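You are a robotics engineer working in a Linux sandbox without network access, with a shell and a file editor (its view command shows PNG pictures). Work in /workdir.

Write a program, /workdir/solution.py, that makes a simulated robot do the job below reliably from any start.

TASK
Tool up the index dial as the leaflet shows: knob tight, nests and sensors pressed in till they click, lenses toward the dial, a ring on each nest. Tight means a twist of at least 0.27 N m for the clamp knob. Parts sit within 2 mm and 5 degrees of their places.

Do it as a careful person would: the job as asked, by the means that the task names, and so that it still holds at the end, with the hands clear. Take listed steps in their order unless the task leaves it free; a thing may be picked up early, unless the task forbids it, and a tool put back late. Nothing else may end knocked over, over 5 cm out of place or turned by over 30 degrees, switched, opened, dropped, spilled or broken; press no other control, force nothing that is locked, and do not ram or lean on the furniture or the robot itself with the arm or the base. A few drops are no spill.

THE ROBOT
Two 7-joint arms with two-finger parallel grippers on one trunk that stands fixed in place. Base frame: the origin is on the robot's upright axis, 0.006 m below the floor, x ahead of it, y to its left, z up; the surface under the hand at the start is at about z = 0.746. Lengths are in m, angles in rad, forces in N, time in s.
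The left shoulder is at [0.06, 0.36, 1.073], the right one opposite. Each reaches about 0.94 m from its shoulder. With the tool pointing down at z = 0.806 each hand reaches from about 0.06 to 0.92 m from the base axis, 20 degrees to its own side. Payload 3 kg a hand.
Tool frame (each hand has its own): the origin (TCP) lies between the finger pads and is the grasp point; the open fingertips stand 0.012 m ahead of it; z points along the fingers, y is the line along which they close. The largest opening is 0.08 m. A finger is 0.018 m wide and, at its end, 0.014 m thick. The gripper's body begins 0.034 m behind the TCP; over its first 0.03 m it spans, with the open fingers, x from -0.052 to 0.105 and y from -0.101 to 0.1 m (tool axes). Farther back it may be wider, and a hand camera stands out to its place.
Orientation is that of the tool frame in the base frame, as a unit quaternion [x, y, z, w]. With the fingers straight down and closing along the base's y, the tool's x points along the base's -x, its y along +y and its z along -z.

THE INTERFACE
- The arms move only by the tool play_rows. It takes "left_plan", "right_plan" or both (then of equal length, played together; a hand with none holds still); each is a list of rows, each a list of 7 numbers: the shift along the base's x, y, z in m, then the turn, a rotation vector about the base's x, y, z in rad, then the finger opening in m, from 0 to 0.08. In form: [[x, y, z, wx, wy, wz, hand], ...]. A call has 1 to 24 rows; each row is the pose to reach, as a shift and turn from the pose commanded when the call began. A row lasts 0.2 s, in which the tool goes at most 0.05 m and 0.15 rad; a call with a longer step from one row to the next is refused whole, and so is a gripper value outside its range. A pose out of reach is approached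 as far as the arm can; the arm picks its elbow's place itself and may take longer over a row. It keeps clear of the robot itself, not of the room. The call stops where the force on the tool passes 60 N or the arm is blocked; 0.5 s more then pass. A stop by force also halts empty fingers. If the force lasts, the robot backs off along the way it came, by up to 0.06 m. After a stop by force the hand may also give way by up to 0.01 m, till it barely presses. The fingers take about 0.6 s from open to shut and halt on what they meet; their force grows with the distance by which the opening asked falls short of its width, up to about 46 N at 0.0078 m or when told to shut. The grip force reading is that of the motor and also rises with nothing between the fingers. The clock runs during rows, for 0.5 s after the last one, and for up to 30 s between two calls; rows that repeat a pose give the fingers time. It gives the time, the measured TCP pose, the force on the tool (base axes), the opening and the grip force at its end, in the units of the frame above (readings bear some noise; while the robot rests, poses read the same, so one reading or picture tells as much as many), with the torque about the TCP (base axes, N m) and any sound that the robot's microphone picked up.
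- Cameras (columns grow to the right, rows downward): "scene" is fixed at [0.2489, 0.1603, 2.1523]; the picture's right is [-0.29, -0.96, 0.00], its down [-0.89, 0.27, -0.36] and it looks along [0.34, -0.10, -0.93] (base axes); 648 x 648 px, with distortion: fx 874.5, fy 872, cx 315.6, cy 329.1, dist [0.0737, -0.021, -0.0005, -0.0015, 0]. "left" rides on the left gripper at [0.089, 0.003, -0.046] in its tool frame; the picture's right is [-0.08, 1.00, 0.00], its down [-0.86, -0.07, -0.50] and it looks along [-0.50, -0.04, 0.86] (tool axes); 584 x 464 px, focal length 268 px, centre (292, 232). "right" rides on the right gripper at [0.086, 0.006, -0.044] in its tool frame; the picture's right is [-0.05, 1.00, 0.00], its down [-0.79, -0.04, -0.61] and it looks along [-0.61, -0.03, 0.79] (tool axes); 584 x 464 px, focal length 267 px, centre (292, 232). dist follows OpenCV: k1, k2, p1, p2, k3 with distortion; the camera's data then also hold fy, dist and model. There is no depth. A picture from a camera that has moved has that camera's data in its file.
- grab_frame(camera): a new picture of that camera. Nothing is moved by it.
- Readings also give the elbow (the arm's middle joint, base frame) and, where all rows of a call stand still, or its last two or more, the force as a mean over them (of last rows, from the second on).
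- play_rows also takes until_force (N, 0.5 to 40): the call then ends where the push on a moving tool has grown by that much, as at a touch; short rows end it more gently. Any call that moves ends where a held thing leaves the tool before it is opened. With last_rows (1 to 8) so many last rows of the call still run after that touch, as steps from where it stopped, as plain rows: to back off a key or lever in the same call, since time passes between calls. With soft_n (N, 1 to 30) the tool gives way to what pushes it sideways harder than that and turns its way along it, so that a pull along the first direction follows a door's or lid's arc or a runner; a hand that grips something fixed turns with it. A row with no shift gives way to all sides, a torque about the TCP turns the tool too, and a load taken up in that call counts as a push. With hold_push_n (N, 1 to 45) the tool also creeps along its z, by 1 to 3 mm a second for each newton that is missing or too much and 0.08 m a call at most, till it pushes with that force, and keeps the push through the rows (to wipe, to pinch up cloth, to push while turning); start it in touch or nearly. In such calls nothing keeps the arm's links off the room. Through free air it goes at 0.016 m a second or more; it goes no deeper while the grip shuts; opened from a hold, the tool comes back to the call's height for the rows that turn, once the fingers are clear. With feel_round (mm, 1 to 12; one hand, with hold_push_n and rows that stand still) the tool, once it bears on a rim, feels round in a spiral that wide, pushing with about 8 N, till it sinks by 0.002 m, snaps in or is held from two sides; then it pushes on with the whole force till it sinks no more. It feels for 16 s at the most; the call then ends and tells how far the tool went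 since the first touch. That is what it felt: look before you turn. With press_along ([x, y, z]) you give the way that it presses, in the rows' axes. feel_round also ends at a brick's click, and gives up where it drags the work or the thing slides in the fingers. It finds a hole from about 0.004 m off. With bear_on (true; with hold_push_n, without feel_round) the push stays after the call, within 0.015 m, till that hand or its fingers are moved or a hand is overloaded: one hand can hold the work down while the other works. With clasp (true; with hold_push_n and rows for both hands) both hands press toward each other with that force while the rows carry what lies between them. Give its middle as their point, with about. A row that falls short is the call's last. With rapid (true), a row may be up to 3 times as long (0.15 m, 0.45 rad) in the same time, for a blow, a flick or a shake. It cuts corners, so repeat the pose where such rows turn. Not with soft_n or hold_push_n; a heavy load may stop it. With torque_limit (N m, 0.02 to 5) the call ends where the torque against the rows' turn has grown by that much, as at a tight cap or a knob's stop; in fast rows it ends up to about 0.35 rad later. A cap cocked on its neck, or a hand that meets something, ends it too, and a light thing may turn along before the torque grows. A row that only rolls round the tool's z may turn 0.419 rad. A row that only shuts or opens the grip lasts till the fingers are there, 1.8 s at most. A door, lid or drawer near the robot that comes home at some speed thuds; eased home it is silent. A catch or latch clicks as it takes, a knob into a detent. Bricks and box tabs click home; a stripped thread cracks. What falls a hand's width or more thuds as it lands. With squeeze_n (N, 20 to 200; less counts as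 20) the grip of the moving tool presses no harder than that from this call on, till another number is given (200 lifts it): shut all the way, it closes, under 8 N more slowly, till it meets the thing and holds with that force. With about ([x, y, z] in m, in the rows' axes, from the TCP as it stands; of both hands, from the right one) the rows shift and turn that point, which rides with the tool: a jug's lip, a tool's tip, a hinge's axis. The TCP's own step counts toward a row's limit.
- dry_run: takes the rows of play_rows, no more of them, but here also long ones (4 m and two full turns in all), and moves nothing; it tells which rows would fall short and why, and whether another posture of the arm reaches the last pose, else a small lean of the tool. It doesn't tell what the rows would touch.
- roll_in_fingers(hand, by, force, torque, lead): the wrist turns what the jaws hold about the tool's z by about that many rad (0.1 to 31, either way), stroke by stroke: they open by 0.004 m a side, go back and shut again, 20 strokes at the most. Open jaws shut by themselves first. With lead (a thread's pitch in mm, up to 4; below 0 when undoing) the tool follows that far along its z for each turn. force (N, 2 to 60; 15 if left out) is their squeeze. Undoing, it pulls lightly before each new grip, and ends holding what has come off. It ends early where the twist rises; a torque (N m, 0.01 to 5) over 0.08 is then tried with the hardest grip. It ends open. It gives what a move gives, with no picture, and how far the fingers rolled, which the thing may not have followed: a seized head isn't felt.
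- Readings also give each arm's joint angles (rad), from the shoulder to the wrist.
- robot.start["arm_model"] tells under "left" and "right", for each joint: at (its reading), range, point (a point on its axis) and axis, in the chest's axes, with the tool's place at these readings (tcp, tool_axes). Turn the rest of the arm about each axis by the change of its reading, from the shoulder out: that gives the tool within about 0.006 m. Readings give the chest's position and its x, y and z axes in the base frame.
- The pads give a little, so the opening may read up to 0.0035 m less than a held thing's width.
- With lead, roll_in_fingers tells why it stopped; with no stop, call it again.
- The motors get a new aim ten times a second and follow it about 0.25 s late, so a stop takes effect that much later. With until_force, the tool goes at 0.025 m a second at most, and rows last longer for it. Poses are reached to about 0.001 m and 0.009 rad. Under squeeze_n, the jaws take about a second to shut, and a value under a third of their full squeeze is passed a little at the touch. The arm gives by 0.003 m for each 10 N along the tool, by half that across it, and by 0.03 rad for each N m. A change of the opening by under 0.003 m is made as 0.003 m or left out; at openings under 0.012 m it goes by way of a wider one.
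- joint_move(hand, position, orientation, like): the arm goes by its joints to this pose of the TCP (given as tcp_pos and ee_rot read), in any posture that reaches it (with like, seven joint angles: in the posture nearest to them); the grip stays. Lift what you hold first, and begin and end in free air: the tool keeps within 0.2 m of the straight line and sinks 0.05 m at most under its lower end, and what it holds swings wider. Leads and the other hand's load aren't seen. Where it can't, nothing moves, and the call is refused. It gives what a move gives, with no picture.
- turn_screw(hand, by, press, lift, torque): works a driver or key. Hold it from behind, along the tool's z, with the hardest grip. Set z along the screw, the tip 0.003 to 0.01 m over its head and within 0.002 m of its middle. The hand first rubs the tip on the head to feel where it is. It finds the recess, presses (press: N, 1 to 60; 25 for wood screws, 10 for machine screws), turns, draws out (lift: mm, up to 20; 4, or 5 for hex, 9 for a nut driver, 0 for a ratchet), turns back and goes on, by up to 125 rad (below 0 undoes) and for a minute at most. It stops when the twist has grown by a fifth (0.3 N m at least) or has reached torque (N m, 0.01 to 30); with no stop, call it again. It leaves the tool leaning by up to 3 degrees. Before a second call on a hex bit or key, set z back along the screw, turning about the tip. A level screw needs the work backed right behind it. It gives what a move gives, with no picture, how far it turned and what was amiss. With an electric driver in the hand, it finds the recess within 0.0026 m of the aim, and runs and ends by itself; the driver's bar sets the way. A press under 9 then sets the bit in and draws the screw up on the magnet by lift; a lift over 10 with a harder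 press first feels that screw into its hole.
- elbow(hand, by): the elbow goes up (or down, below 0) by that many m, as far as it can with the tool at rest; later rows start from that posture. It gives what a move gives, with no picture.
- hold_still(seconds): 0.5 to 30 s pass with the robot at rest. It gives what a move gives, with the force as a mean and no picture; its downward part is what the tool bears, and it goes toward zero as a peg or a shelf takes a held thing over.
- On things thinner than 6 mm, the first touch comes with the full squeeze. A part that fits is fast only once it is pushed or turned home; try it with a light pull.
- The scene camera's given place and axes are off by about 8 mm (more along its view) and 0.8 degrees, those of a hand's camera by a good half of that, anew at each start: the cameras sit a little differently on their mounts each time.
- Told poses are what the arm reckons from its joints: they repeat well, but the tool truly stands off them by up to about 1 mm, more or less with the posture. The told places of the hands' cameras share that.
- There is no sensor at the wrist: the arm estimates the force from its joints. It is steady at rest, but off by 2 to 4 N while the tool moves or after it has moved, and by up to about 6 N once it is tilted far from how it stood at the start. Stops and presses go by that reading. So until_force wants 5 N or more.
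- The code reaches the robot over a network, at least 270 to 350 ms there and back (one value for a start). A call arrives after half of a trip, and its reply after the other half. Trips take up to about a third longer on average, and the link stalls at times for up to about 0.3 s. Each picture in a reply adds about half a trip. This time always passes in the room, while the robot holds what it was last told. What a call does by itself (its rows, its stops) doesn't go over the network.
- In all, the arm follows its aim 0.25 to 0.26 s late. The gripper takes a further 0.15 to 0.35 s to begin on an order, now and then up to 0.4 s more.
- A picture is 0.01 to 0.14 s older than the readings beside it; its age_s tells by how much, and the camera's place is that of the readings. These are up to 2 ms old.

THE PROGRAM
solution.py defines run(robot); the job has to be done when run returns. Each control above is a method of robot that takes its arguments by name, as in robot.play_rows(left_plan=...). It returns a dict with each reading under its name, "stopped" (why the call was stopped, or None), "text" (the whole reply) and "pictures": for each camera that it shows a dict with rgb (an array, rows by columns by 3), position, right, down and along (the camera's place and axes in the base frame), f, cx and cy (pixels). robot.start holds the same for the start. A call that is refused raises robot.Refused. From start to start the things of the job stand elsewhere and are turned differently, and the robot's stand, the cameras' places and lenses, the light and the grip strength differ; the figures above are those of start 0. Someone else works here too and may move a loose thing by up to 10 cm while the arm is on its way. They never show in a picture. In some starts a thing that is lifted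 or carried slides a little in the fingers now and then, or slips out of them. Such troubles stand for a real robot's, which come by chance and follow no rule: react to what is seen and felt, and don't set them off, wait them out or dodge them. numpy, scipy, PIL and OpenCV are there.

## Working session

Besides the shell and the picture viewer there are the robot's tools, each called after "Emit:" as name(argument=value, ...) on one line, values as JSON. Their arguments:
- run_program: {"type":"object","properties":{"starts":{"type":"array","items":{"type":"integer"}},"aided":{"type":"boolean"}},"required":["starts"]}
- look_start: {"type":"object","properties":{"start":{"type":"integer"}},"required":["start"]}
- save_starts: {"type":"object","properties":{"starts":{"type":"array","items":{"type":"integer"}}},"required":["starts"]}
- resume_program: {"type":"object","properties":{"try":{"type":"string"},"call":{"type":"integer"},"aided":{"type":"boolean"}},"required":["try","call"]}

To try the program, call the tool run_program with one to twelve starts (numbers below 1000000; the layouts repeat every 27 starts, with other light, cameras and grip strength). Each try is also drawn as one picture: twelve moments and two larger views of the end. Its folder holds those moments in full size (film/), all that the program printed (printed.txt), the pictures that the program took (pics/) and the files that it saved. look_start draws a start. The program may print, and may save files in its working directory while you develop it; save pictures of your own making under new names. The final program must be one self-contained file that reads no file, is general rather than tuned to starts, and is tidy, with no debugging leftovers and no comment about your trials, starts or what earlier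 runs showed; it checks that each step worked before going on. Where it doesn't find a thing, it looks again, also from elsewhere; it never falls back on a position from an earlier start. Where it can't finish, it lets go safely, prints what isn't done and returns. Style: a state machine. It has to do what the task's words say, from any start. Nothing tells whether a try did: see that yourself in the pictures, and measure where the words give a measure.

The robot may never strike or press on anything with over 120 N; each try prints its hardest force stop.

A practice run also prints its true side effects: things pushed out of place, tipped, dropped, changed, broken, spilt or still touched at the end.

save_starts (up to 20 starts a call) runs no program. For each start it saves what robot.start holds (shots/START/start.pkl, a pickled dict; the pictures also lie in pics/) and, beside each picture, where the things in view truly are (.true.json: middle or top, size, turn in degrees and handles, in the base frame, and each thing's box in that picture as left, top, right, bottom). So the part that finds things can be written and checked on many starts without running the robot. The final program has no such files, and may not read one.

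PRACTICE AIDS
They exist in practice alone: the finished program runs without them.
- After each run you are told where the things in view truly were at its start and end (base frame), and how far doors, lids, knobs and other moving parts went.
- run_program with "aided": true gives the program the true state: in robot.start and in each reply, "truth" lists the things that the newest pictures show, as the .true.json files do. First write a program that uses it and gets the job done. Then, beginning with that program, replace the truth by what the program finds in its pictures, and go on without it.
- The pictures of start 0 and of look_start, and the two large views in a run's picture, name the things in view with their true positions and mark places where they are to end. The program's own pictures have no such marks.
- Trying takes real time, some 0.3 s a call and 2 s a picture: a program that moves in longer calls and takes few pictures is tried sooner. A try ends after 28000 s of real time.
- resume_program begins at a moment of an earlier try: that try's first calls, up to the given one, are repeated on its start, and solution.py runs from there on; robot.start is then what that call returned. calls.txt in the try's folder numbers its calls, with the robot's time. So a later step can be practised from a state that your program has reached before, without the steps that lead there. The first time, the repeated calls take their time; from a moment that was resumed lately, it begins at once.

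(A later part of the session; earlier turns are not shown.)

```bash
cd /workdir && cat src/p1_geometry.py src/p2_shapes.py src/p3_things.py
```

```text
import collections
import contextlib
import copy
import functools
import itertools
from dataclasses import dataclass

import cv2
import numpy as np
from scipy.optimize import least_squares
from scipy.spatial.transform import Rotation

# ---------------------------------------------------------------------------
# Poses: 4 x 4 matrices, in metres
# ---------------------------------------------------------------------------

X, Y, Z = np.eye(3)
MM = 0.001
DEG = np.pi / 180
FINGERS_DOWN = np.diag([-1.0, 1.0, -1.0, 1.0])
norm = np.linalg.norm
inv = np.linalg.inv


def pose_of(position=(0, 0, 0), turn=(0, 0, 0)):
    """The pose at a position, turned by a rotation vector."""
    pose = np.eye(4)
    pose[:3, :3] = cv2.Rodrigues(np.array(turn, float))[0]
    pose[:3, 3] = position
    return pose


def turn_by(axis, angle):
    return pose_of(turn=np.asarray(axis) * angle)


def shifted(pose, by):
    return pose_of(by) @ pose


def put_at(pose, position):
    return shifted(pose, position - pose[:3, 3])


def turn_between(first, second):
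    """The rotation vector that takes the first pose's axes to the second's."""
    return Rotation.from_matrix(second[:3, :3] @ first[:3, :3].T).as_rotvec()


def swing(first, second):
    """The shortest rotation vector that takes one unit vector to another."""
    axis = np.cross(first, second)
    angle = np.arctan2(norm(axis), first @ second)
    return unit(axis) * angle if norm(axis) > 1e-9 else X * angle


def carry(pose, points):
    return points @ pose[:3, :3].T + pose[:3, 3]


def unit(vectors):
    return vectors / (norm(vectors, axis=-1, keepdims=True) + 1e-12)


def dot(first, second):
    return (first * second).sum(-1)


def wrap(angle):
    return (angle + np.pi) % (2 * np.pi) - np.pi


def bearing(vector):
    return np.arctan2(vector[1], vector[0])


def heading(angle):
    return np.array([np.cos(angle), np.sin(angle), 0.0])


def tilt_of(pose):
    return np.arccos(np.clip(pose[2, 2], -1, 1))


def eye_pose(position, yaw, pitch):
    """A hand camera that faces along yaw, raised from straight down by pitch."""
    along = heading(yaw) * np.sin(pitch) - Z * np.cos(pitch)
    right = heading(yaw + np.pi / 2)
    pose = pose_of(position)
    pose[:3, :3] = np.c_[right, np.cross(along, right), along]
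    return pose



# ---------------------------------------------------------------------------
# Shapes, built from prisms whose sizes are given in millimetres
# ---------------------------------------------------------------------------

METAL, GREY, BLACK, YELLOW, WHITE, LENS, TABLE = range(7)


def circle(radius, x=0, y=0, lobes=0):
    """A round outline, with five lobes if these are given a height."""
    count = int(np.clip(radius * 2.6, 16, 60))
    angles = np.arange(count) * 2 * np.pi / count
    radii = radius + lobes * np.cos(5 * angles)
    return np.c_[x + radii * np.cos(angles), y + radii * np.sin(angles)]


def rectangle(length, width, x=0, y=0):
    return np.array([[-1, -1], [1, -1], [1, 1], [-1, 1]]) * [length / 2, width / 2] + [x, y]


def spread(first, last, spacing):
    """The middles of equal steps from the first value to the last."""
    count = max(1, round(norm(last - first) / spacing))
    return np.linspace(first, last, 2 * count + 1)[1::2]


class Prism:
    """Points on a prism's edges and faces, and the planes that bound it.

    An edge point bears the normals of the two faces that meet there.
    Holes are (radius, x, y) and go right through.
    """

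    def __init__(self, outline, low, high, shade=METAL, bevel=1.0, holes=(), turn=(0, 0, 0)):
        spacing = np.clip(np.ptp(outline, axis=0).max() / 12, 2.5, 6)
        corners = np.c_[outline, np.zeros(len(outline))]
        following = np.roll(corners, -1, axis=0)
        normals = unit(np.cross(following - corners, Z))
        heights = spread(low, high, spacing)
        ends = ((low, -Z), (high, Z))
        edges, skin = [], []
        for first, last, normal, before in zip(corners, following, normals, np.roll(normals, 1, 0)):
            edges += [(first + Z * z, before, normal) for z in heights]
            for point in spread(first, last, spacing):
                edges += [(point + Z * z, face, normal) for z, face in ends]
                skin += [(point + Z * z, normal) for z in heights]
        for radius, x, y in holes:
            for outward in map(heading, np.arange(0, 360, 15 if radius > 6 else 30) * DEG):
                edges += [(outward * radius + [x, y, z], face, -outward) for z, face in ends]
        grid = [spread(column.min(), column.max(), spacing) for column in outline.T]
        for x, y in itertools.product(*grid):
            inside = cv2.pointPolygonTest(outline.astype(np.float32), (x, y), True) > 1
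            if inside and all(np.hypot(x - a, y - b) > radius + 1 for radius, a, b in holes):
                skin += [([x, y, z], face) for z, face in ends]

        hull = cv2.convexHull(outline[::max(1, len(outline) // 12)].astype(np.float32))[:, 0]
        hull = np.c_[hull, np.zeros(len(hull))]
        planes = list(zip(hull, unit(np.cross(np.roll(hull, -1, axis=0) - hull, Z))))
        planes += [(Z * z, face) for z, face in ends]

        axes = pose_of(turn=turn)[:3, :3]
        self.edges, self.skin, self.planes = (np.array(a) @ axes.T for a in (edges, skin, planes))
        for table in (self.edges, self.skin, self.planes):
            table[:, 0] *= MM
        self.corners = np.r_[corners + Z * low, corners + Z * high] @ axes.T * MM
        self.shade, self.bevel = shade, bevel * MM


class Shape:
    """Prisms that together make up a thing."""

    def __init__(self, *prisms):
        planes = np.concatenate([prism.planes for prism in prisms])
        self.normals = planes[:, 1]
        self.offsets = (planes[:, 0] * planes[:, 1]).sum(1)
        self.firsts = np.cumsum([0] + [len(prism.planes) for prism in prisms[:-1]])
        self.edges = np.concatenate([prism.edges for prism in prisms])
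        self.edge_shades = np.concatenate([[prism.shade] * len(prism.edges) for prism in prisms])
        self.bevels = np.concatenate([[prism.bevel] * len(prism.edges) for prism in prisms])
        skin = np.concatenate([prism.skin for prism in prisms])
        shades = np.concatenate([[prism.shade] * len(prism.skin) for prism in prisms])
        bare = self.distance(skin[:, 0] + skin[:, 1] * 0.1 * MM) > 0
        self.skin, self.skin_shades = skin[bare], shades[bare]
        self.points = np.r_[self.edges[:, 0], self.skin[:, 0]]
        self.corners = np.concatenate([prism.corners for prism in prisms])
        self.middle = (self.points.min(0) + self.points.max(0)) / 2
        self.radius = norm(self.points - self.middle, axis=1).max()

    def distance(self, points):
        """How far points lie outside the shape, at the least."""
        heights = points @ self.normals.T - self.offsets
        return np.maximum.reduceat(heights, self.firsts, axis=1).min(1)

    def hides(self, eye, points, margin):
        """Which points the shape, grown by a margin, hides from the eye."""
        slopes = (points - eye) @ self.normals.T + 1e-12
        crossings = (self.offsets + margin - self.normals @ eye) / slopes
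        enter = np.maximum.reduceat(np.where(slopes < 0, crossings, 0), self.firsts, axis=1)
        leave = np.minimum.reduceat(np.where(slopes > 0, crossings, 1), self.firsts, axis=1)
        return (enter < leave).any(1)

    def edges_seen(self, eye):
        """The edge points that show: place, direction, outward direction and shade."""
        points, first, second = self.edges.transpose(1, 0, 2)
        facing = np.einsum('nij,nj->ni', self.edges[:, 1:], unit(eye - points))
        outline = facing.prod(1) < 0
        bend = 1 - (first * second).sum(1)
        shown = outline | ((facing.min(1) > 0.15) & (bend > 0.5))
        shown[shown] = ~self.hides(eye, points[shown], -0.2 * MM)
        between = unit(first * abs(facing[:, 1:]) + second * abs(facing[:, :1]))
        between[~outline] = unit(first + second)[~outline]
        points = points + (between - first - second) * (self.bevels * (bend > 0.5))[:, None]
        shades = np.where(outline, self.edge_shades, METAL)
        return points[shown], unit(np.cross(first, second))[shown], between[shown], shades[shown]

    def skin_seen(self, eye):
        """The points on faces that show, with their shades and how squarely they face the eye."""
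        facing = (self.skin[:, 1] * unit(eye - self.skin[:, 0])).sum(1)
        shown = (facing > 0.1) & (self.skin_shades != METAL)
        shown[shown] = ~self.hides(eye, self.skin[shown, 0], -0.2 * MM)
        return self.skin[shown, 0], self.skin_shades[shown], facing[shown]


# ---------------------------------------------------------------------------
# The hand, in the tool's frame
# ---------------------------------------------------------------------------

OPEN = 0.08
FINGERTIPS, PAD_END = 0.012, 0.0096
PALM = Prism(rectangle(41, 202), -105, -35)
BODY = Shape(
    PALM, Prism(np.array([(-31, -105), (31, -105), (19, -36), (-19, -36)]), -55, 55, turn=X * np.pi / 2),
    Prism(rectangle(24, 32, -41), -82, -46),  # plug
    Prism(circle(17.5, 91, -65), -13, 13, turn=X * np.pi / 2),  # camera, then its bracket
    Prism(np.array([(20, -110), (80, -76), (80, -63), (20, -85)]), -6, 6, turn=X * np.pi / 2),
    Prism(circle(46), -152, -105), Prism(rectangle(64, 180), -152, -105),  # wrist
    Prism(circle(70), -300, -152))


@functools.lru_cache(None)
def hand_shape(gap, tips, *palm):
    prisms = list(palm)
    for outline, half_width in (([(-tips, 0), (6, 0), (6, 14.5), (-tips, 14.5)], 9),
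                                ([(6, 7.5), (23, 17), (23, 26.5), (6, 16)], 10),
                                ([(22, 11), (40, 3), (40, 26.5), (22, 26.5)], 11)):
        outline = np.array(outline) + [0, gap / 2]
        for side in (outline, outline[::-1] * [1, -1]):
            prisms.append(Prism(side, -half_width, half_width, turn=Y * np.pi / 2))
    return Shape(*prisms)


def fingers_shape(gap):
    return hand_shape(round(gap / MM), FINGERTIPS / MM)


def hand_in_picture(gap):
    """What a hand's own camera sees of it."""
    return hand_shape(round(gap / MM), 10, PALM)


# ---------------------------------------------------------------------------
# The things of the job; each one's frame has its origin in the middle of its foot
# ---------------------------------------------------------------------------

def around(count, radius, first=0):
    """Places evenly spaced on a circle; the first one's angle is in degrees."""
    return [radius * heading((first + i * 360 / count) * DEG)[:2] for i in range(count)]


def attitudes(tilts=(0,), yaws=(0,), rolls=(0,)):
    return [turn_by(Z, yaw * DEG) @ turn_by(Y, tilt * DEG) @ turn_by(Z, roll * DEG)
            for tilt in tilts for yaw in yaws for roll in rolls]


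def spins(step, end=360):
    return attitudes(yaws=range(0, end, step))


@dataclass(eq=False)
class Hold:
    """Where a part may be pinched: how high up and how wide it is there (mm), from which sides."""
    height: float
    width: float
    sides: list
    cost: float = 0


@dataclass(eq=False)
class Kind:
    name: str
    shape: Shape
    lies: list = ()       # the attitudes it may be found in, the usual one first
    shade: int = METAL    # the shade that gives a small part away
    twins: list = ()      # turns that only its details tell apart
    holds: list = ()
    fits: list = ()       # the ways round in which it fits its seat
    rests: list = tuple(spins(30))  # the attitudes in which it may be put on the table
    is_round: bool = False
    either_way_up: bool = False
    most_lean: float = 46  # of the tool at the seat, in degrees
    entry: float = 0      # how far above its seat it begins to go in, in mm
    lead_in: float = 2.5  # how much farther it has to go to be surely in, in mm
    push: float = 18      # the push that takes it home, in N
    pressed: bool = False
    clicks: bool = False

    def telling(self):
        """The points that have the shade which gives the part away."""
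        return self.shape.skin[self.shape.skin_shades == self.shade, 0]


class Thing:
    def __init__(self, kind, pose):
        self.kind, self.shape, self.pose = kind, kind.shape, pose

    @property
    def middle(self):
        return carry(self.pose, self.shape.middle)

    @property
    def points(self):
        return carry(self.pose, self.shape.points)

    def distance(self, points):
        return self.shape.distance(carry(inv(self.pose), points))

    def at(self, pose):
        return Thing(self.kind, pose)


POSTS = [(118, 38), (118, -38)]
DOWEL_HOLES = around(2, 40)
NEST_HOLES = around(6, 71.9, 30)
ALL_ROUND = range(0, 360, 30)

PADS = Kind('pads', Shape(*(Prism(rectangle(0.2, 9.1, 8.9, y), -5.7, 9.6, BLACK, 0)
                            for y in (-44.55, 44.55))))
INDEXER = Kind(
    'indexer',
    Shape(Prism(rectangle(195, 160, 36.5), 0, 10, bevel=0.5),
          Prism(rectangle(113, 110), 10, 48, bevel=3),
          Prism(circle(52), 52, 64, bevel=0.5, holes=[(4, *place) for place in DOWEL_HOLES]),
          Prism(circle(10), 64, 88), Prism(circle(3.8), 88, 110),
          Prism(circle(18, -31.5), 56, 101, turn=Y * np.pi / 2),
          *(Prism(rectangle(18, 28, x, y), 10, 67.5, METAL, 0.6, [(2.6, x, y - 7), (2.6, x, y + 7)])
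            for x, y in POSTS),
          *(Prism(circle(4.8, x, y), 10, 14.5) for x in (-50, 122) for y in (-69, 69))),
    attitudes(yaws=range(-90, 91, 3)))
LEAFLET = Kind(
    'leaflet',
    Shape(Prism(np.array([(0, 0), (165, 0), (160, 261), (0, 5)]), -210, 210, turn=X * np.pi / 2)),
    attitudes(yaws=range(-90, 91, 2)))
RING_TRAY = Kind(
    'ring tray',
    Shape(Prism(rectangle(110, 166), 0, 6, BLACK),
          *(Prism(circle(13, x, y), 6, 16) for x in (-29, 29) for y in (-58, 0, 58))),
    spins(4, 180))
NEST_TRAY = Kind('nest tray', Shape(Prism(rectangle(110, 166), 0, 14.2, WHITE)), spins(4, 180))
RACK = Kind('rack', Shape(Prism(rectangle(40, 190), 0, 24.3, WHITE)),
            attitudes((0, 90), range(0, 180, 4)))
PLATE = Kind(
    'dial plate',
    Shape(Prism(circle(95), 0, 8, GREY, 0.5, [(4, *place) for place in DOWEL_HOLES]
                + [(8.1, *place) for place in NEST_HOLES]),
          Prism(circle(22), 8, 26, holes=[(10, 0, 0)])),
    spins(5, 180), holds=[Hold(17, 44, spins(15))], fits=spins(180), most_lean=31,
    entry=46, lead_in=26)
DOWEL = Kind(
    'dowel', Shape(Prism(circle(3.9), 0, 18), Prism(circle(7), 18, 38, BLACK)),
    attitudes((0, 180)) + attitudes((45, 90, 135), ALL_ROUND), BLACK,
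    holds=[Hold(27, 14, spins(15)), Hold(35, 14, spins(15), 0.5), Hold(17, 14, spins(15), 0.8)],
    fits=spins(15), is_round=True, entry=18, push=45, pressed=True)
WASHER = Kind(
    'washer', Shape(Prism(circle(17), 0, 8.8, YELLOW, 0.6, [(4.3, 0, 0)])),
    attitudes() + attitudes((35, 80), ALL_ROUND), YELLOW,
    holds=[Hold(4.6, 34, spins(15)), Hold(7, 34, spins(15), 0.5)],
    fits=spins(15), is_round=True, either_way_up=True, entry=20, lead_in=4)
KNOB = Kind(
    'knob',
    Shape(Prism(circle(8), 0, 16.6, BLACK), Prism(circle(17, lobes=2.5), 16.6, 28.5, BLACK, 0.7)),
    attitudes((0, 180), (0, 18, 36, 54)) + attitudes((55, 90, 140), ALL_ROUND, (36,)), BLACK,
    holds=[Hold(22, 38, spins(36)), Hold(7, 16, spins(18), 1)],
    fits=spins(15), most_lean=10, entry=10.5, lead_in=0.8, push=10)
SENSOR = Kind(
    'sensor',
    Shape(Prism(rectangle(15.6, 24), 10, 44, YELLOW),
          Prism(rectangle(20, 18, -31), -8, -7.7, LENS, 0, turn=Y * np.pi / 2),
          Prism(circle(2.1, 0, -7), 0, 10, GREY), Prism(circle(2.1, 0, 7), 0, 10, GREY)),
    attitudes((90,), range(0, 180, 15), (0, 90, 180, 270)) + attitudes((180,), ALL_ROUND), YELLOW,
    twins=[pose_of(Z * 0.027, axis * np.pi) @ pose_of(-Z * 0.027) for axis in (X, Y, Z)],
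    holds=[Hold(height, width, attitudes(yaws=yaws), cost + more)
           for height, cost in ((27, 0), (17, 0.1), (37, 0.1), (12, 0.6), (42, 0.6))
           for width, yaws, more in ((24, (0, 180), 0), (16, (90, 270), 0.2))]
    + [Hold(22, 44, attitudes((90,), (0,), (90, 270)), 1.5)],
    fits=attitudes(), rests=attitudes((90,), ALL_ROUND, (0, 90, 180, 270)),
    entry=10, lead_in=4, push=50, pressed=True, clicks=True)
NEST = Kind(
    'nest',
    Shape(Prism(circle(8), 0, 8), Prism(circle(18.9), 8, 19, BLACK), Prism(circle(13.5), 19, 24),
          Prism(circle(10.7), 24, 32.5, bevel=0), Prism(circle(9), 32.5, 34.4, bevel=0)),
    attitudes((0, 180)) + attitudes((35, 90, 120), ALL_ROUND), BLACK,
    holds=[Hold(13.5, 38, spins(15)), Hold(17, 38, spins(15), 0.3), Hold(29, 22, spins(15), 0.4)],
    fits=spins(15), is_round=True, entry=8, push=50, pressed=True, clicks=True)
RING = Kind(
    'ring', Shape(Prism(circle(16.1), 0, 7.2, WHITE, 1.2, [(10.7, 0, 0)])),
    attitudes() + attitudes((35, 80), ALL_ROUND), WHITE,
    holds=[Hold(4.2, 32, spins(15)), Hold(6, 32, spins(15), 0.5)],
    fits=spins(15), is_round=True, either_way_up=True, entry=10.4, lead_in=4)

STOCK = {INDEXER: 1, PLATE: 1, LEAFLET: 1, RING_TRAY: 1, NEST_TRAY: 1, RACK: 1,
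         RING: 6, SENSOR: 2, WASHER: 1, KNOB: 1, NEST: 6, DOWEL: 2}
```

```bash
cd /workdir && cat src/p4_views.py src/p5_bench.py
```

```text
# ---------------------------------------------------------------------------
# Pictures of the hand cameras
# ---------------------------------------------------------------------------

SHADE_TINTS = np.zeros((7, 3))
SHADE_TINTS[[BLACK, YELLOW, WHITE]] = (-1, -1, -1), (1, 0.3, -1), (1, 1, 1)


def told_pose(picture):
    axes = np.c_[picture['right'], picture['down'], picture['along']]
    return pose_of(picture['position'], Rotation.from_matrix(axes).as_rotvec())


def sample(image, pixels):
    """The image's values at pixel positions of any layout."""
    flat = pixels.reshape(-1, 2).astype(np.float32)
    rows = np.resize(flat, (len(flat) // 256 + 1, 256, 2))
    values = cv2.remap(image, rows, None, cv2.INTER_LINEAR).reshape(-1, *image.shape[2:])
    return values[:len(flat)].reshape(pixels.shape[:-1] + image.shape[2:])


def ramp(values, zero, one):
    return np.clip((values - zero) / (one - zero), 0, 1)


def in_sight(eye, points, things):
    """Which points none of the things hides from an eye."""
    shown = np.ones(len(points), bool)
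    for thing in things:
        towards = thing.middle - eye
        along = unit(points - eye) @ towards
        near = shown & (towards @ towards - along ** 2 < thing.shape.radius ** 2)
        if near.any():
            back = inv(thing.pose)
            source, local = carry(back, eye), carry(back, points[near])
            shown[near] = ~thing.shape.hides(source, local + unit(source - local) * 2 * MM, 0.7 * MM)
    return shown


class Camera:
    """A hand camera: its told place on the tool, how far it sits off that, and its colour cast."""

    def __init__(self, tool, picture):
        self.mount = inv(tool) @ told_pose(picture)
        self.error = np.eye(4)
        self.gain, self.table_blue = np.ones(3), 0.4


class View:
    """One picture, with the place it was taken from."""

    def __init__(self, camera, picture, gap):
        self.camera, self.told = camera, told_pose(picture)
        self.pose = self.told @ camera.error
        self.focal = picture['f']
        self.centre = np.array([picture['cx'], picture['cy']]) - 0.5
        self.rgb = np.ascontiguousarray(picture['rgb'], np.uint8)
        self.smooth = cv2.GaussianBlur(self.rgb.astype(np.float32), (0, 0), 0.7)
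        self.hand = hand_in_picture(gap)

    @property
    def eye(self):
        return self.pose[:3, 3]

    @property
    def tool(self):
        return self.pose @ inv(self.camera.mount @ self.camera.error)

    def clear(self):
        """1 where the picture shows the room, 0 where it shows the hand."""
        height, width = self.rgb.shape[:2]
        pixels = np.stack(np.meshgrid(np.arange(2, width, 4), np.arange(2, height, 4)), -1)
        rays = np.dstack([(pixels - self.centre) / self.focal, np.ones(pixels.shape[:2])])
        lens = self.camera.mount @ self.camera.error
        hidden = self.hand.hides(lens[:3, 3], carry(lens, rays.reshape(-1, 3)), 2.5 * MM)
        return cv2.resize(np.float32(~hidden).reshape(pixels.shape[:2]), (width, height))

    def shades(self):
        """For each shade, how much each pixel looks like it (0 to 1)."""
        red, green, blue = np.log((self.smooth + 3) * self.camera.gain).transpose(2, 0, 1)
        light = (red + green + blue) / 3
        bluish = ramp((blue - red) / self.camera.table_blue, 0.35, 0.65)
        yellow = ramp(np.minimum(red, green) - blue, 0.2, 0.4)
        black = ramp(light + 0.35 * bluish, 0, -0.3) * (1 - yellow)
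        white = ramp(light, 0.15, 0.4) * (1 - yellow) * (1 - bluish)
        table = bluish * (1 - black)
        grey = (1 - bluish) * (1 - black) * (1 - yellow)
        return np.float32([1 - yellow, grey, black, yellow, white, 1 - yellow, table])

    def shade_at(self, points, shades):
        """How much the picture has the given shades where it shows these points."""
        height, width = self.rgb.shape[:2]
        pixels = np.clip(self.project(points), 0, [width - 1, height - 1])
        pixels[..., 1] += shades * height
        return sample(self.shades.reshape(-1, width), pixels)

    def depth(self, points):
        return (points - self.eye) @ self.pose[:3, 2]

    def project(self, points):
        local = (points - self.eye) @ self.pose[:3, :3]
        return local[..., :2] / np.maximum(local[..., 2:], 1e-3) * self.focal + self.centre

    def shows(self, points, others=()):
        """Which points are in the picture and not behind the fingers or other things."""
        framed = (abs(self.project(points) - self.centre) < self.centre - 4).all(1)
        hand = Thing(Kind('hand', self.hand), self.tool)
        return framed & in_sight(self.eye, points, [hand, *others])

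    def edges_of(self, thing, others):
        """A thing's edge points in this view: place, direction, way across and shade."""
        points, along, outward, shades = thing.shape.edges_seen(carry(inv(thing.pose), self.eye))
        axes = thing.pose[:3, :3]
        points, along = carry(thing.pose, points), along @ axes.T
        across = unit(np.cross(along, points - self.eye))
        across *= np.sign((across * (outward @ axes.T)).sum(1))[:, None]
        shown = self.shows(points, others)
        return points[shown], along[shown], across[shown], shades[shown]

    def match_edges(self, thing, others, reach, shift):
        """Looks across each edge point, moved by a shift, for the picture's edge.

        Gives the points, their ways across, how far off the picture's edges lie,
        how clear these are (0 to 1) and the scatter to be expected.
        """
        points, along, across, shades = self.edges_of(thing, others)
        if len(points) == 0:
            return points, across, *np.zeros((3, 0))
        pixels = self.project(points + shift)
        tangent = unit(self.project(points + shift + along * MM) - pixels)
        normal = tangent[:, ::-1] * [1, -1]
        scale = ((self.project(points + shift + across * MM) - pixels) * normal).sum(1) / MM
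        normal, scale = normal * np.sign(scale)[:, None], abs(scale)
        count = int(np.clip(reach * np.median(scale), 2, 25)) + 2
        steps = np.arange(-count, count + 1.0)
        strips = sample(self.smooth, pixels[:, None, None] + normal[:, None, None] * steps[:, None]
                        + tangent[:, None, None] * np.array([-1.0, 0, 1])[:, None, None])
        profile = strips.mean(1)
        slope = profile[:, 2:] - profile[:, :-2]
        strength = norm(slope, axis=2)
        peak, before, after = strength[:, 1:-1], strength[:, :-2], strength[:, 2:]
        offsets = steps[2:-2] + (after - before) / np.maximum(4 * peak - 2 * (before + after), 1e-6)
        askew = norm(strips[:, 2] - strips[:, 0], axis=2)[:, 2:-2]
        contrast = np.maximum(peak - askew, 0) / (8 + 0.1 * profile[:, 2:-2].mean(2))
        wrong_way = np.einsum('nsc,nc->ns', slope[:, 1:-1], SHADE_TINTS[shades]) > 0
        contrast *= np.where(wrong_way, 0.15, 1) * ((peak >= before) & (peak > after))
        merit = np.sqrt(contrast) * np.exp(-(steps[2:-2] / (count - 1)) ** 2)
        best = np.arange(len(points)), merit.argmax(1)
        clarity = contrast[best] ** 2 / (1 + contrast[best] ** 2)
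        offsets = np.where(clarity > 0, offsets[best], 0) / scale
        return points, across, offsets, clarity, np.hypot(0.5 / scale, 0.3 * MM)


def fit_poses(freedoms, views, others, reaches=(4, 3, 2, 1.2), frame=np.eye(4)):
    """Moves things so that their edges lie on those in the views.

    Freedoms tell for each thing how far it may well be off along (mm) and about (degrees)
    a frame's axes, reaches how far (mm) each round looks. The first view's place is taken as
    told, the others may be a little off. Gives each thing's share of edge points found.
    """
    things = list(freedoms)
    firsts = [(thing.pose, thing.middle) for thing in things]
    spreads = np.r_[(np.array(list(freedoms.values())) * np.repeat([MM, DEG], 3)).ravel(),
                    np.zeros(3), np.full(3 * len(views) - 3, 0.6 * MM)]
    axes = np.kron(np.eye(len(spreads) // 3), frame[:3, :3])
    prior = axes / (spreads + 1e-6) ** 2 @ axes.T
    shifts = np.zeros((len(views), 3))
    for reach in np.array(reaches) * MM:
        found = []
        for (i, thing), (j, view) in itertools.product(enumerate(things), enumerate(views)):
            points, across, *match = view.match_edges(
                thing, others + things[:i] + things[i + 1:], reach, shifts[j])
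            slopes = np.zeros((len(points), len(spreads) // 3, 3))
            slopes[:, 2 * i] = slopes[:, 2 * len(things) + j] = across
            slopes[:, 2 * i + 1] = np.cross(points - thing.middle, across)
            found.append((np.full(len(points), i), slopes.reshape(-1, len(spreads)), *match))
        owners, slopes, offsets, clarity, scatter = map(np.concatenate, zip(*found))
        gone = np.r_[np.ravel([(thing.middle - middle, turn_between(pose, thing.pose))
                               for thing, (pose, middle) in zip(things, firsts)]), shifts.ravel()]
        step = np.zeros(len(spreads))
        for width in (0.8, 0.5, 0.3, 0.2):
            misses = (offsets - slopes @ step) / np.hypot(width * reach, scatter)
            weighted = slopes.T * (0.1 * clarity / scatter ** 2 / (1 + misses ** 2) ** 2)
            step = np.linalg.solve(weighted @ slopes + prior, weighted @ offsets - prior @ gone)
        for thing, (shift, turn) in zip(things, step[:6 * len(things)].reshape(-1, 2, 3)):
            thing.pose = pose_of(thing.middle + shift, turn) @ shifted(thing.pose, -thing.middle)
        shifts += step[6 * len(things):].reshape(-1, 3)
    support = clarity * np.exp(-((offsets - slopes @ step) / scatter) ** 2 / 4)
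    return [support[owners == i].sum() / ((owners == i).sum() + 5) for i in range(len(things))]


def fit_pose(thing, views, others, freedom, *more, **options):
    return fit_poses({thing: freedom}, views, others, *more, **options)[0] if views else 0.0


def tcp_seen_by(camera, views):
    """Where the TCP lies in a camera's frame, from the open pads in its views."""
    own = [view for view in views if view.camera is camera]
    blend = copy.copy(own[0])
    blend.smooth = np.mean([view.smooth for view in own], axis=0)
    blend.pose, blend.hand = camera.mount @ camera.error, Shape(PALM)
    pads = Thing(PADS, np.eye(4))
    fit_pose(pads, [blend], [], (3, 3, 3, 0, 0, 0), (2.5, 1.5, 1))
    return carry(inv(blend.pose), pads.pose[:3, 3])


def calibrate(cameras, views):
    """Finds how the cameras truly sit, from the pads and from features that views share.

    Gives the places of these features.
    """
    finder, matcher = cv2.SIFT_create(1200, contrastThreshold=0.015), cv2.BFMatcher()
    rays, looks = [], []
    for view in views:
        marks, look = finder.detectAndCompute(cv2.cvtColor(view.rgb, cv2.COLOR_RGB2GRAY), None)
        pixels = np.array([mark.pt for mark in marks]) - 0.25
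        rays.append(np.c_[(pixels - view.centre) / view.focal, np.ones(len(marks))])
        looks.append(np.sqrt(look / look.sum(1, keepdims=True)))
    matches = [((i, j), (rays[i][best.queryIdx], rays[j][best.trainIdx]))
               for i, j in itertools.combinations(range(len(views)), 2)
               if norm(views[i].eye - views[j].eye) > 0.03
               for best, second in matcher.knnMatch(looks[i], looks[j], k=2)
               if best.distance < 0.7 * second.distance]
    pairs, sights = map(np.array, zip(*matches))
    focal = np.mean([view.focal for view in views])

    def sight_lines(errors):
        for camera, error in zip(cameras, errors.reshape(-1, 2, 3)):
            camera.error = pose_of(*error)
        for view in views:
            view.pose = view.told @ view.camera.error
        poses = np.array([view.pose for view in views])[pairs]
        axes = poses[..., :3, :3]
        return poses[..., :3, 3], np.einsum('npij,npj->npi', axes, sights), axes

    def misses(errors):
        eyes, lines, axes = sight_lines(errors)
        planes = np.cross((eyes[:, 1] - eyes[:, 0])[:, None], lines[:, ::-1])
        slopes = np.einsum('npi,npij->npj', planes, axes[..., :2])
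        return focal * (planes[:, 0] * lines[:, 0]).sum(1) / norm(slopes, axis=(1, 2))

    def all_misses(errors):
        feature_misses = misses(errors)
        pad_misses = [carry(c.mount @ c.error, tcp) / MM for c, tcp in zip(cameras, tcps)]
        return np.r_[feature_misses, np.repeat(pad_misses, 60), errors * 30]

    errors, tcps = np.zeros(6 * len(cameras)), []
    for limit, scatter in ((15, 4), (8, 1.5), (4, 0.5)):
        keep = (abs(misses(errors)) < limit) & (norm(sights[:, 0] - sights[:, 1], axis=1) > 0.015)
        pairs, sights = pairs[keep], sights[keep]
        errors = least_squares(all_misses, errors, loss='cauchy', f_scale=scatter, x_scale=0.01).x
        eyes, lines, _ = sight_lines(errors)
        tcps = [tcp_seen_by(camera, views) for camera in cameras if scatter < 2]
    crossing = np.cross(lines[:, 0], lines[:, 1])
    depths = (np.cross(eyes[:, 1] - eyes[:, 0], lines[:, 1]) * crossing).sum(1)
    depths /= (crossing ** 2).sum(1)
    good = (abs(misses(errors)) < 1) & (norm(crossing, axis=1) > 0.15) & (depths > 0)
    return (eyes[:, 0] + lines[:, 0] * depths[:, None])[good]


# ---------------------------------------------------------------------------
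# What stands where on the table
# ---------------------------------------------------------------------------

CELL = 3 * MM
CELLS = np.stack(np.broadcast_arrays(*np.ogrid[0.05:1.15:CELL, -0.9:0.9:CELL], 0), axis=-1)
TABLE_HEIGHTS = np.arange(0.72, 0.77, 0.004)
SHELF_HEIGHTS = np.array([0, 11, 24, 48, 70, 92]) * MM
BELIEVED = 0.25


class Trouble(Exception):
    """A step didn't work."""


def from_above(view, image, height):
    """An image laid on the level plane at a height, and where that plane is seen."""
    plane = np.c_[Y * CELL, X * CELL, CELLS[0, 0] + Z * height - view.eye]
    lens = np.array([[view.focal, 0, view.centre[0]], [0, view.focal, view.centre[1]], Z])
    laid, seen = (cv2.warpPerspective(source, lens @ view.pose[:3, :3].T @ plane,
                                      CELLS.shape[1::-1], flags=cv2.WARP_INVERSE_MAP | 1)
                  for source in (image, view.clear))
    ahead = CELLS @ view.pose[:3, 2] + view.depth(Z * height) > 0.03
    return laid, cv2.erode(np.uint8(ahead & (seen > 0.99)), None) > 0


def edge_map(views, height):
    """The edges that the views agree on at a height, as complex numbers of twice their angle."""
    return edges_at_level(tuple(views), 2 * round(height / 2, 3))


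@functools.lru_cache(30)
def edges_at_level(views, height):
    total, count = 0, 2
    for view in views:
        image, seen = from_above(view, view.smooth, height)
        slope = cv2.Sobel(image, cv2.CV_32F, 0, 1) + 1j * cv2.Sobel(image, cv2.CV_32F, 1, 0)
        edges = (slope ** 2).sum(2)
        total, count = total + seen * edges / (abs(edges) + 80 ** 2), count + seen
    return np.complex64(total / count)


def votes(grid, points, weights):
    """For each cell, the weighted sum of the grid's values at these offsets from it."""
    offsets = np.round(points[:, :2] / CELL).astype(int)
    border = abs(offsets).max()
    padded, (rows, columns) = np.pad(grid, border), grid.shape
    return sum(padded[i:i + rows, j:j + columns] * weight
               for (i, j), weight in zip(offsets + border, weights.astype(grid.dtype))).real


def footprints(things):
    """1 in the cells that lie under these things, 0 elsewhere."""
    grid = np.zeros(CELLS.shape[:2], np.float32)
    for thing in things:
        cells = np.int32(np.round((thing.points - CELLS[0, 0])[:, 1::-1] / CELL))
        cv2.fillConvexPoly(grid, cv2.convexHull(cells.copy()), 1)
    return grid


def best_views(views, point, others, count):
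    """The nearest views that show a place."""
    cloud = point + np.r_[np.eye(3), -np.eye(3)[:2]] * 0.01
    shares = [view.shows(cloud, others).mean() / norm(view.eye - point) for view in views]
    return [views[i] for i in np.argsort(shares)[::-1][:count] if shares[i] > 0]


def colour_match(thing, views, others, shifts=np.zeros((1, 3))):
    """For each shift of a thing: how right its faces' shades are, and how they end at its outline."""
    faces, weights, outlines = [], [], []
    for view in views:
        points, shades, facing = thing.shape.skin_seen(carry(inv(thing.pose), view.eye))
        points = carry(thing.pose, points)
        faces.append(view.shade_at(points + shifts[:, None], shades))
        weights.append(facing * view.shows(points, others))
        points, _, across, shades = view.edges_of(thing, others)
        points, across, shades = (values[shades != METAL] for values in (points, across, shades))
        inside, outside = (view.shade_at(points + across * step + shifts[:, None], shades)
                           for step in (-2.5 * MM, 2.5 * MM))
        outlines.append(inside - outside)
    faces, weights, outlines = np.hstack(faces), np.hstack(weights), np.hstack(outlines)
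    return faces @ weights / (weights.sum() + 1), outlines.sum(1) / (outlines.shape[1] + 5)


def tell_twins_apart(thing, views, others):
    """Turns a part the way round in which its details, such as pins and lens, agree best."""
    def agreement(pose):
        total, weights = np.full(7, 2.0), np.full(7, 4.0)
        for view in views:
            points, shades, facing = thing.shape.skin_seen(carry(inv(pose), view.eye))
            points = carry(pose, points)
            weight = facing * view.shows(points, others) * (0.2 / view.depth(thing.middle)) ** 2
            total += np.bincount(shades, weight * view.shade_at(points, shades), 7)
            weights += np.bincount(shades, weight, 7)
        return (total / weights).sum()

    if thing.kind.twins:
        thing.pose = max([thing.pose, *(thing.pose @ thing.kind.twins)], key=agreement)


def settle(part):
    """Takes a part that is nearly level for level, and turns a round one's y axis level."""
    pose = part.pose
    if part.kind.either_way_up and pose[2, 2] < 0:
        pose = pose @ pose_of(2 * part.shape.middle[2] * Z, X * np.pi)
    if part.kind.is_round:
        pose = pose @ turn_by(Z, bearing(pose[2]))
    upward = max([*pose[:3, :3].T, *-pose[:3, :3].T], key=lambda axis: axis[2])
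    if upward[2] > np.cos(5 * DEG):
        pose = pose_of(part.middle, swing(upward, Z)) @ shifted(pose, -part.middle)
    part.pose = pose


class Bench:
    """The table and the things that are known to be on it."""

    def __init__(self, cameras, views):
        self.things = []
        rim = np.array([heading(angle * DEG) for angle in range(0, 360, 6)])
        turns = (rim[:, 0] - 1j * rim[:, 1]) ** 2
        self.height = max(TABLE_HEIGHTS,
                          key=lambda z: votes(edge_map(views, z + 8 * MM), rim * 0.095, turns).max())
        for camera in cameras:
            self.balance_colours(camera, [view for view in views if view.camera is camera])
        self.bare = self.share_of(TABLE, views, self.height + 4 * MM)
        patches, _ = cv2.findContours(cv2.erode(np.uint8(self.bare > 0.55), None, iterations=2),
                                      cv2.RETR_EXTERNAL, cv2.CHAIN_APPROX_SIMPLE)
        outline = cv2.convexHull(max(patches, key=cv2.contourArea))
        top = cv2.fillConvexPoly(np.zeros(self.bare.shape, np.uint8), outline, 1)
        self.inland = cv2.distanceTransform(top, cv2.DIST_L2, 3) * CELL

    def balance_colours(self, camera, views):
        """Takes the pads for grey and the table's brightness for the unit."""
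        pads = np.array([(9, y, z) for y in (-46, -44, 44, 46) for z in range(-3, 8)]) * MM
        grey = np.mean([sample(view.smooth, view.project(carry(view.tool, pads)))
                        for view in views], axis=(0, 1)) + 3
        laid = [from_above(view, view.smooth, self.height) for view in views]
        colours = np.log((np.concatenate([image[seen][::7] for image, seen in laid]) + 3) / grey)
        table = np.median(colours[colours[:, 2] - colours[:, 0] > 0.18], axis=0)
        camera.gain, camera.table_blue = 1 / grey / np.exp(table.mean()), table[2] - table[0]

    @staticmethod
    def share_of(shade, views, height):
        """For each cell, the share of views in which it has a shade at a height."""
        laid = [from_above(view, view.shades[shade], height) for view in views]
        return np.float32(sum(image * seen for image, seen in laid)
                          / (sum(seen for _, seen in laid) + 0.3))

    def others(self, *but):
        return [thing for thing in self.things if thing not in but]

    def find_large(self, kind, views):
        """The likeliest place of a large thing that stands on the table, and the belief in it."""
        covered = (1 - self.bare) * (self.inland > 0) * (1 - footprints(self.things))
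        guesses = []
        for attitude in kind.lies:
            pose = shifted(attitude, Z * (self.height - carry(attitude, kind.shape.points)[:, 2].min()))
            points = carry(pose, kind.shape.edges[:, 0])
            faces = kind.shape.edges[:, 1:] @ attitude[:3, :3].T
            along = unit(np.cross(faces[:, 0], faces[:, 1]))
            rims = np.flatnonzero((abs(along[:, 2]) < 0.1) & (faces[..., 2].max(1) > 0.4)
                                  & (points[:, 2] < self.height + 0.066))
            rims = rims[::len(rims) // 60]
            score = votes(covered, points[::len(points) // 25] * 0.8, np.full(25, 0.02))
            for height in np.unique(points[rims, 2].round(4)):
                rim = rims[points[rims, 2].round(4) == height]
                turns = (along[rim, 1] + 1j * along[rim, 0]) ** 2 / len(rims)
                score += votes(edge_map(views, height), points[rim], turns)
            guesses.append((score.max(), shifted(pose, CELLS.reshape(-1, 3)[score.argmax()])))
        found = []
        for _, pose in sorted(guesses, key=lambda guess: -guess[0])[:6]:
            thing = Thing(kind, pose)
            near = best_views(views, thing.middle, self.things, 8)
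            found.append((fit_pose(thing, near, self.things, (9, 9, 3, 0, 0, 5), (7, 4, 2, 1.5)),
                          thing))
        return max(found, key=lambda pair: pair[0])

    def gaps(self, points, others):
        """How near each point lies to the table or the other things; below 0 inside them."""
        return np.min([points[:, 2] - self.height] + [
            thing.distance(points) for thing in others
            if norm(thing.middle - points[0]) < thing.shape.radius + 0.06], axis=0)

    def spots(self, kind, views):
        """Places where the views agree on a patch of a part's shade and size, the best first."""
        telling = kind.telling
        radius = norm(telling[:, :2], axis=1).max()
        wider = cv2.getStructuringElement(cv2.MORPH_ELLIPSE, (int(3 * radius / CELL) | 1,) * 2)
        alike = [thing for thing in self.things if kind.shade in thing.shape.skin_shades]
        unknown = 1 - 0.6 * cv2.dilate(footprints(alike), None, iterations=2)
        peaks = []
        for shelf in self.height + SHELF_HEIGHTS:
            for height in (7 * MM, telling[:, 2].mean()):
                share = self.share_of(kind.shade, views, shelf + height)
                patch = cv2.GaussianBlur(share, (0, 0), 0.5 * radius / CELL)
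                if kind is RING:
                    patch = votes(share, telling[::5], np.full(len(telling), 5 / len(telling)))
                patch = cv2.morphologyEx(patch, cv2.MORPH_TOPHAT, wider) * unknown
                tops = (patch == cv2.dilate(patch, None)) & (patch > 0.08) & (self.inland > 0)
                peaks += [(value, cell + Z * shelf, height)
                          for value, cell in zip(patch[tops], CELLS[tops])]
        spots = []
        for _, foot, height in sorted(peaks, key=lambda peak: -peak[0]):
            spot = foot + Z * height
            if (all(norm(spot - other) > 0.02 for other in spots)
                    and self.gaps(foot[None], self.things) < 0.015
                    and self.gaps(spot[None], self.things) > 0
                    and all(norm(spot - thing.middle) > 0.02 for thing in self.things
                            if thing.kind.shade != METAL)):
                spots.append(spot)
                yield spot

    def belief(self, thing, views, others, freedom=(5, 5, 5, 12, 12, 12)):
        """Fits a part to the views and tells how well it then agrees with them (0 to 1)."""
        edges = fit_pose(thing, views, others, freedom)
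        faces, outline = colour_match(thing, views, others)
        sunk = np.mean(self.gaps(carry(thing.pose, thing.kind.telling), others) < -2 * MM)
        resting = ramp(self.gaps(thing.points, others).min(), 12 * MM, 3 * MM) * ramp(sunk, 0.4, 0.15)
        alone = all(norm(thing.middle - other.middle) > 0.012 for other in others
                    if other.kind.shade == thing.kind.shade != METAL)
        return edges * np.sqrt(faces[0] * max(outline[0], 0)) * resting * alone

    def locate(self, kind, spot, views, others):
        """The likeliest pose of a small part near a spot, and the belief in it."""
        others = [t for t in others if norm(t.middle - spot) < t.shape.radius + 0.12]
        views = best_views(views, spot, others, 7)
        if not views:
            return 0, None
        shifts = np.array(list(itertools.product(np.arange(-8, 9, 4) * MM, repeat=3)))
        guesses = []
        for attitude in kind.lies:
            thing = Thing(kind, shifted(attitude, spot - carry(attitude, kind.telling.mean(0))))
            thing.pose[2, 3] += max(0, self.height + 8 * MM - thing.points[:, 2].min())
            scores = sum(colour_match(thing, views[:4], others, shifts))
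            thing.pose = shifted(thing.pose, shifts[scores.argmax()])
            guesses.append((scores.max(), thing))
        guesses[1:] = sorted(guesses[1:], key=lambda guess: -guess[0])[:len(guesses) // 8]
        belief, thing = max([(self.belief(thing, views, others), thing) for _, thing in guesses],
                            key=lambda pair: pair[0])
        if belief > BELIEVED / 2:
            tell_twins_apart(thing, views, others)
            belief = self.belief(thing, views, others)
            settle(thing)
        return belief, thing

    def find_small(self, kind, views, wanted):
        """Adds up to so many parts of a kind that the views show and that aren't known yet."""
        for spot in itertools.islice(self.spots(kind, views), 18 + 4 * wanted if wanted else 0):
            belief, thing = self.locate(kind, spot, views, self.things)
            if belief > BELIEVED:
                self.things.append(thing)
                wanted -= 1
                if wanted == 0:
                    break

    def still_there(self, thing, views):
        """Fits a thing anew to the views that show its place, and tells whether it is there."""
        others, seen = self.others(thing), thing.at(thing.pose)
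        views = best_views(views, thing.middle, others, 7)
        if len(views) < 3:
            return True
        if thing.kind.shade == METAL:
            belief = fit_pose(seen, views, others, (3, 3, 1, 0, 0, 2))
        else:
            belief = self.belief(seen, views, others, (2, 2, 2, 4, 4, 4))
            settle(seen)
        thing.pose = seen.pose
        return belief > 0.7 * BELIEVED

    def take_stock(self, views, kinds, fixed=()):
        """Forgets the things that the views no longer show, and looks for those that are missing."""
        self.things = [thing for thing in self.things
                       if thing in fixed or self.still_there(thing, views)]
        for kind in kinds:
            missing = STOCK[kind] - sum(thing.kind is kind for thing in self.things)
            if kind.shade != METAL:
                self.find_small(kind, views, missing)
            elif missing:
                belief, thing = self.find_large(kind, views)
                self.things += [thing] if belief > BELIEVED else []
            self.height = next((thing.pose[2, 3] for thing in self.things if thing.kind is INDEXER),
                               self.height)
```

```bash
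cd /workdir && cat src/p6_arm.py
```

```text
# ---------------------------------------------------------------------------
# An arm with its hand and camera
# ---------------------------------------------------------------------------

UPPER_ARM, FOREARM, FOREARM_KINK = 0.3266, 0.3928, 0.211
WRIST_OFFSET, HAND_LENGTH = 0.088, 0.207
WRIST = np.array([0, 0, -HAND_LENGTH, 1])
TWIST_MIDDLE, TWIST_SPAN = -0.785, 2.76
GIVE_ALONG, GIVE_ACROSS = 0.33 * MM, 0.15 * MM  # for each newton on the tool
PAD_GIVE = 1.3 * MM
TOUCH = 8
TIGHT, PITCH = 0.5, 1.25  # of the knob, in N m and mm


class Arm:
    def __init__(self, robot, name):
        self.robot, self.name = robot, name
        self.side = 1 if name == 'left' else -1
        self.shoulder = np.add(robot.start['chest position'],
                               robot.start['arm_model'][name]['point'][0])
        self.load, self.load_pose = None, None
        self.clicked, self.way_out = False, None
        self.read(robot.start)
        self.aim, self.opening = self.pose, OPEN
        self.camera = Camera(self.pose, robot.start['pictures'][name])
        self.parking = shifted(FINGERS_DOWN, self.shoulder + [0.22, 0.26 * self.side, 0])

    def read(self, reply):
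        self.pose = pose_of(reply[f'{self.name}_tcp_pos'],
                            Rotation.from_quat(reply[f'{self.name}_ee_rot']).as_rotvec())
        self.gap = reply[f'{self.name}_finger_gap']
        self.force = np.array(reply[f'{self.name}_wrist_force'])
        self.torque = np.array(reply[f'{self.name}_torque'])
        self.clicked |= 'snap' in reply['text'] or 'click' in reply['text']
        if self.load:
            self.load.pose = self.pose @ self.load_pose

    def things(self, with_load=False):
        """The hand as obstacles."""
        hand = [Thing(Kind('hand', shape), self.pose) for shape in (BODY, fingers_shape(self.gap))]
        return hand + [self.load] if with_load and self.load else hand

    def posture(self, poses):
        """For tool poses, with the elbow up: the wrist's distance and its roll, bend and twist."""
        across, closing, along, places = poses[:, :3].transpose(2, 0, 1)
        flange = places - along * HAND_LENGTH - self.shoulder
        forearm = unit(flange * [1, 1, 0])
        for _ in range(3):
            offset = unit(forearm - along * dot(forearm, along)[:, None])
            wrist = flange - offset * WRIST_OFFSET
            stretch, line = norm(wrist, axis=1), unit(wrist)
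            dip = FOREARM_KINK + np.arccos(np.clip(
                (stretch ** 2 + FOREARM ** 2 - UPPER_ARM ** 2) / (2 * stretch * FOREARM), -1, 1))
            sideways = unit(np.cross(Z, line))
            forearm = line * np.cos(dip)[:, None] + np.cross(sideways, line) * np.sin(dip)[:, None]
        roll = np.arctan2(dot(along, sideways), dot(along, np.cross(sideways, forearm)))
        twist = -self.side * np.arctan2(dot(offset, closing), -dot(offset, across))
        bend = np.arccos(np.clip(dot(forearm, along), -1, 1))
        return stretch, roll, bend, TWIST_MIDDLE + wrap(twist - TWIST_MIDDLE)

    def reserves(self, poses):
        """What is left to each of the arm's limits at tool poses; 1 is a fair margin."""
        stretch, roll, bend, twist = self.posture(np.reshape(poses, (-1, 4, 4)))
        return np.array([(UPPER_ARM + FOREARM - stretch) / 0.008, (stretch - 0.22) / 0.02,
                         (1.9 - abs(roll)) / 0.15, (bend - 0.2) / 0.08, (2.8 - bend) / 0.15,
                         (TWIST_SPAN - abs(twist - TWIST_MIDDLE)) / 0.2])

    def strain(self, poses, spare=0.45):
        """How awkward tool poses are for the arm; infinite where too little is to spare."""
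        reserves = self.reserves(poses)
        return np.where(reserves.min(0) > spare, (0.6 / np.maximum(reserves, 0.5)).sum(0), np.inf)

    def path(self, *corners, pace=0.04):
        """Poses from the aim on by way of the corners, turning the way the wrist can."""
        poses = np.array([self.aim, *corners])
        states = []
        for pose, twist in zip(poses, self.posture(poses)[3]):
            lean = swing(-Z, pose[:3, 2])
            yaw = bearing(-(pose_of(turn=-lean) @ pose)[:3, 0])
            rough_yaw = bearing(pose[:3, 3] - self.shoulder) + self.side * twist
            states.append(np.r_[pose[:3, 3], lean, rough_yaw + wrap(yaw - rough_yaw)])
        steps = []
        for first, last in zip(states, states[1:]):
            change = last - first
            count = max(norm(change[:3]) / pace, (norm(change[3:6]) + abs(change[6])) / 0.14)
            if count > 1e-3:
                steps += steps[-1:] + list(np.linspace(first, last, int(count) + 2)[1:])
        return [pose_of(step[:3], step[3:6]) @ turn_by(Z, step[6]) @ FINGERS_DOWN for step in steps]

    def play(self, poses, **options):
        """Goes through the poses. Tells whether a touch that was asked for ended the move."""
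        for first in range(0, len(poses), 20):
            batch = poses[first:first + 20]
            rows = [[*(pose - self.aim)[:3, 3], *turn_between(self.aim, pose), self.opening]
                    for pose in batch]
            reply = self.robot.play_rows(**{f'{self.name}_plan': np.array(rows).tolist()}, **options)
            self.read(reply)
            start, self.aim = self.aim, batch[-1]
            touched = 'as was asked' in (reply['stopped'] or '')
            if touched and 'until_force' in options:
                way = unit((self.aim - start)[:3, 3])
                self.aim = shifted(self.aim, way * (way @ (self.pose - self.aim)[:3, 3]))
            elif reply['stopped'] or 'out of reach' in reply['text']:
                self.aim = self.pose
            self.check_load()
            if touched:
                return True
            if reply['stopped'] or norm((self.aim - batch[-1])[:3, 3]) > 5 * MM:
                raise Trouble(f'the {self.name} arm stopped short: {reply["stopped"]}')
        return False

    def holds_load(self):
        return self.gap > 5 * MM

    def check_load(self):
        if self.load and not self.holds_load():
            raise Trouble(f'the {self.load.kind.name} left the {self.name} hand')

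    def tool_for(self, pose, lift=0):
        """The tool pose that puts the load so many mm above a pose."""
        return shifted(pose, Z * lift * MM) @ inv(self.load_pose)

    def go(self, *corners):
        """Moves through free air."""
        self.play(self.path(*corners, pace=0.025 if self.load else 0.04))
        drift = (self.pose - self.aim)[:3, 3]
        share = 1 if norm(drift) > 2 * MM else 0.2
        turned = pose_of(turn=turn_between(self.aim, self.pose) * share) @ self.aim
        self.aim = put_at(turned, self.aim[:3, 3] + drift * share)

    def feel_to(self, goal, force=TOUCH):
        """Moves slowly in a straight line. Tells whether it touched something on the way."""
        return self.play(self.path(goal, pace=3 * MM), until_force=force)

    def feel_round(self):
        """Feels in a spiral for the hole or peg on whose rim the load bears."""
        self.read(self.robot.play_rows(**{f'{self.name}_plan': [[0] * 6 + [self.opening]] * 10},
                                       hold_push_n=12, feel_round=3.5, press_along=[0, 0, -1]))
        self.aim = self.pose
        self.check_load()

    def push_down(self, force, rest, done):
        """Pushes down in small steps, giving way sideways, till a force or a condition is met."""
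        for _ in range(30):
            load = self.force - rest
            if load[2] > force - 1.5 or done():
                return
            sideways = np.clip(load - np.clip(load, -1.5, 1.5), -7, 7) * [1, 1, 0] * GIVE_ACROSS
            self.play([shifted(self.aim, sideways - Z * min(force - load[2], 10) * GIVE_ALONG)])

    def ease_off(self):
        """Takes the aim back to where the tool is, so that it pushes no more."""
        self.play(self.path(put_at(self.aim, self.pose[:3, 3])))

    def screw_on(self):
        """Turns the load on for a while, and lets go. Tells whether it has come tight."""
        reply = self.robot.roll_in_fingers(hand=self.name, by=31, force=20, torque=TIGHT, lead=PITCH)
        self.load = None
        self.read(reply)
        self.aim, self.opening = self.pose, min(self.gap, OPEN)
        return 'rose to the torque' in (reply['stopped'] or '')

    def set_opening(self, opening):
        if abs(opening - self.opening) > 1e-4:
            self.opening = opening
            self.play([self.aim])

    def grip(self, part, width):
        self.set_opening(0)
        if not 0.7 * width - 2 * MM < self.gap + PAD_GIVE < width + 6 * MM:
            raise Trouble(f'the {self.name} hand did not get hold of the {part.kind.name}')
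        self.load, self.load_pose = part, inv(self.pose) @ part.pose

    def let_go(self, opening):
        self.load = None
        self.set_opening(min(opening, OPEN))

    def leave(self):
        """Goes back out of a close place."""
        way_out, self.way_out = self.way_out, None
        if way_out is not None:
            self.go(put_at(self.aim, way_out))

    def rest(self):
        self.read(self.robot.hold_still(seconds=1))

    def look(self):
        picture = self.robot.grab_frame(camera=self.name)['pictures'][self.name]
        return View(self.camera, picture, self.gap)
```

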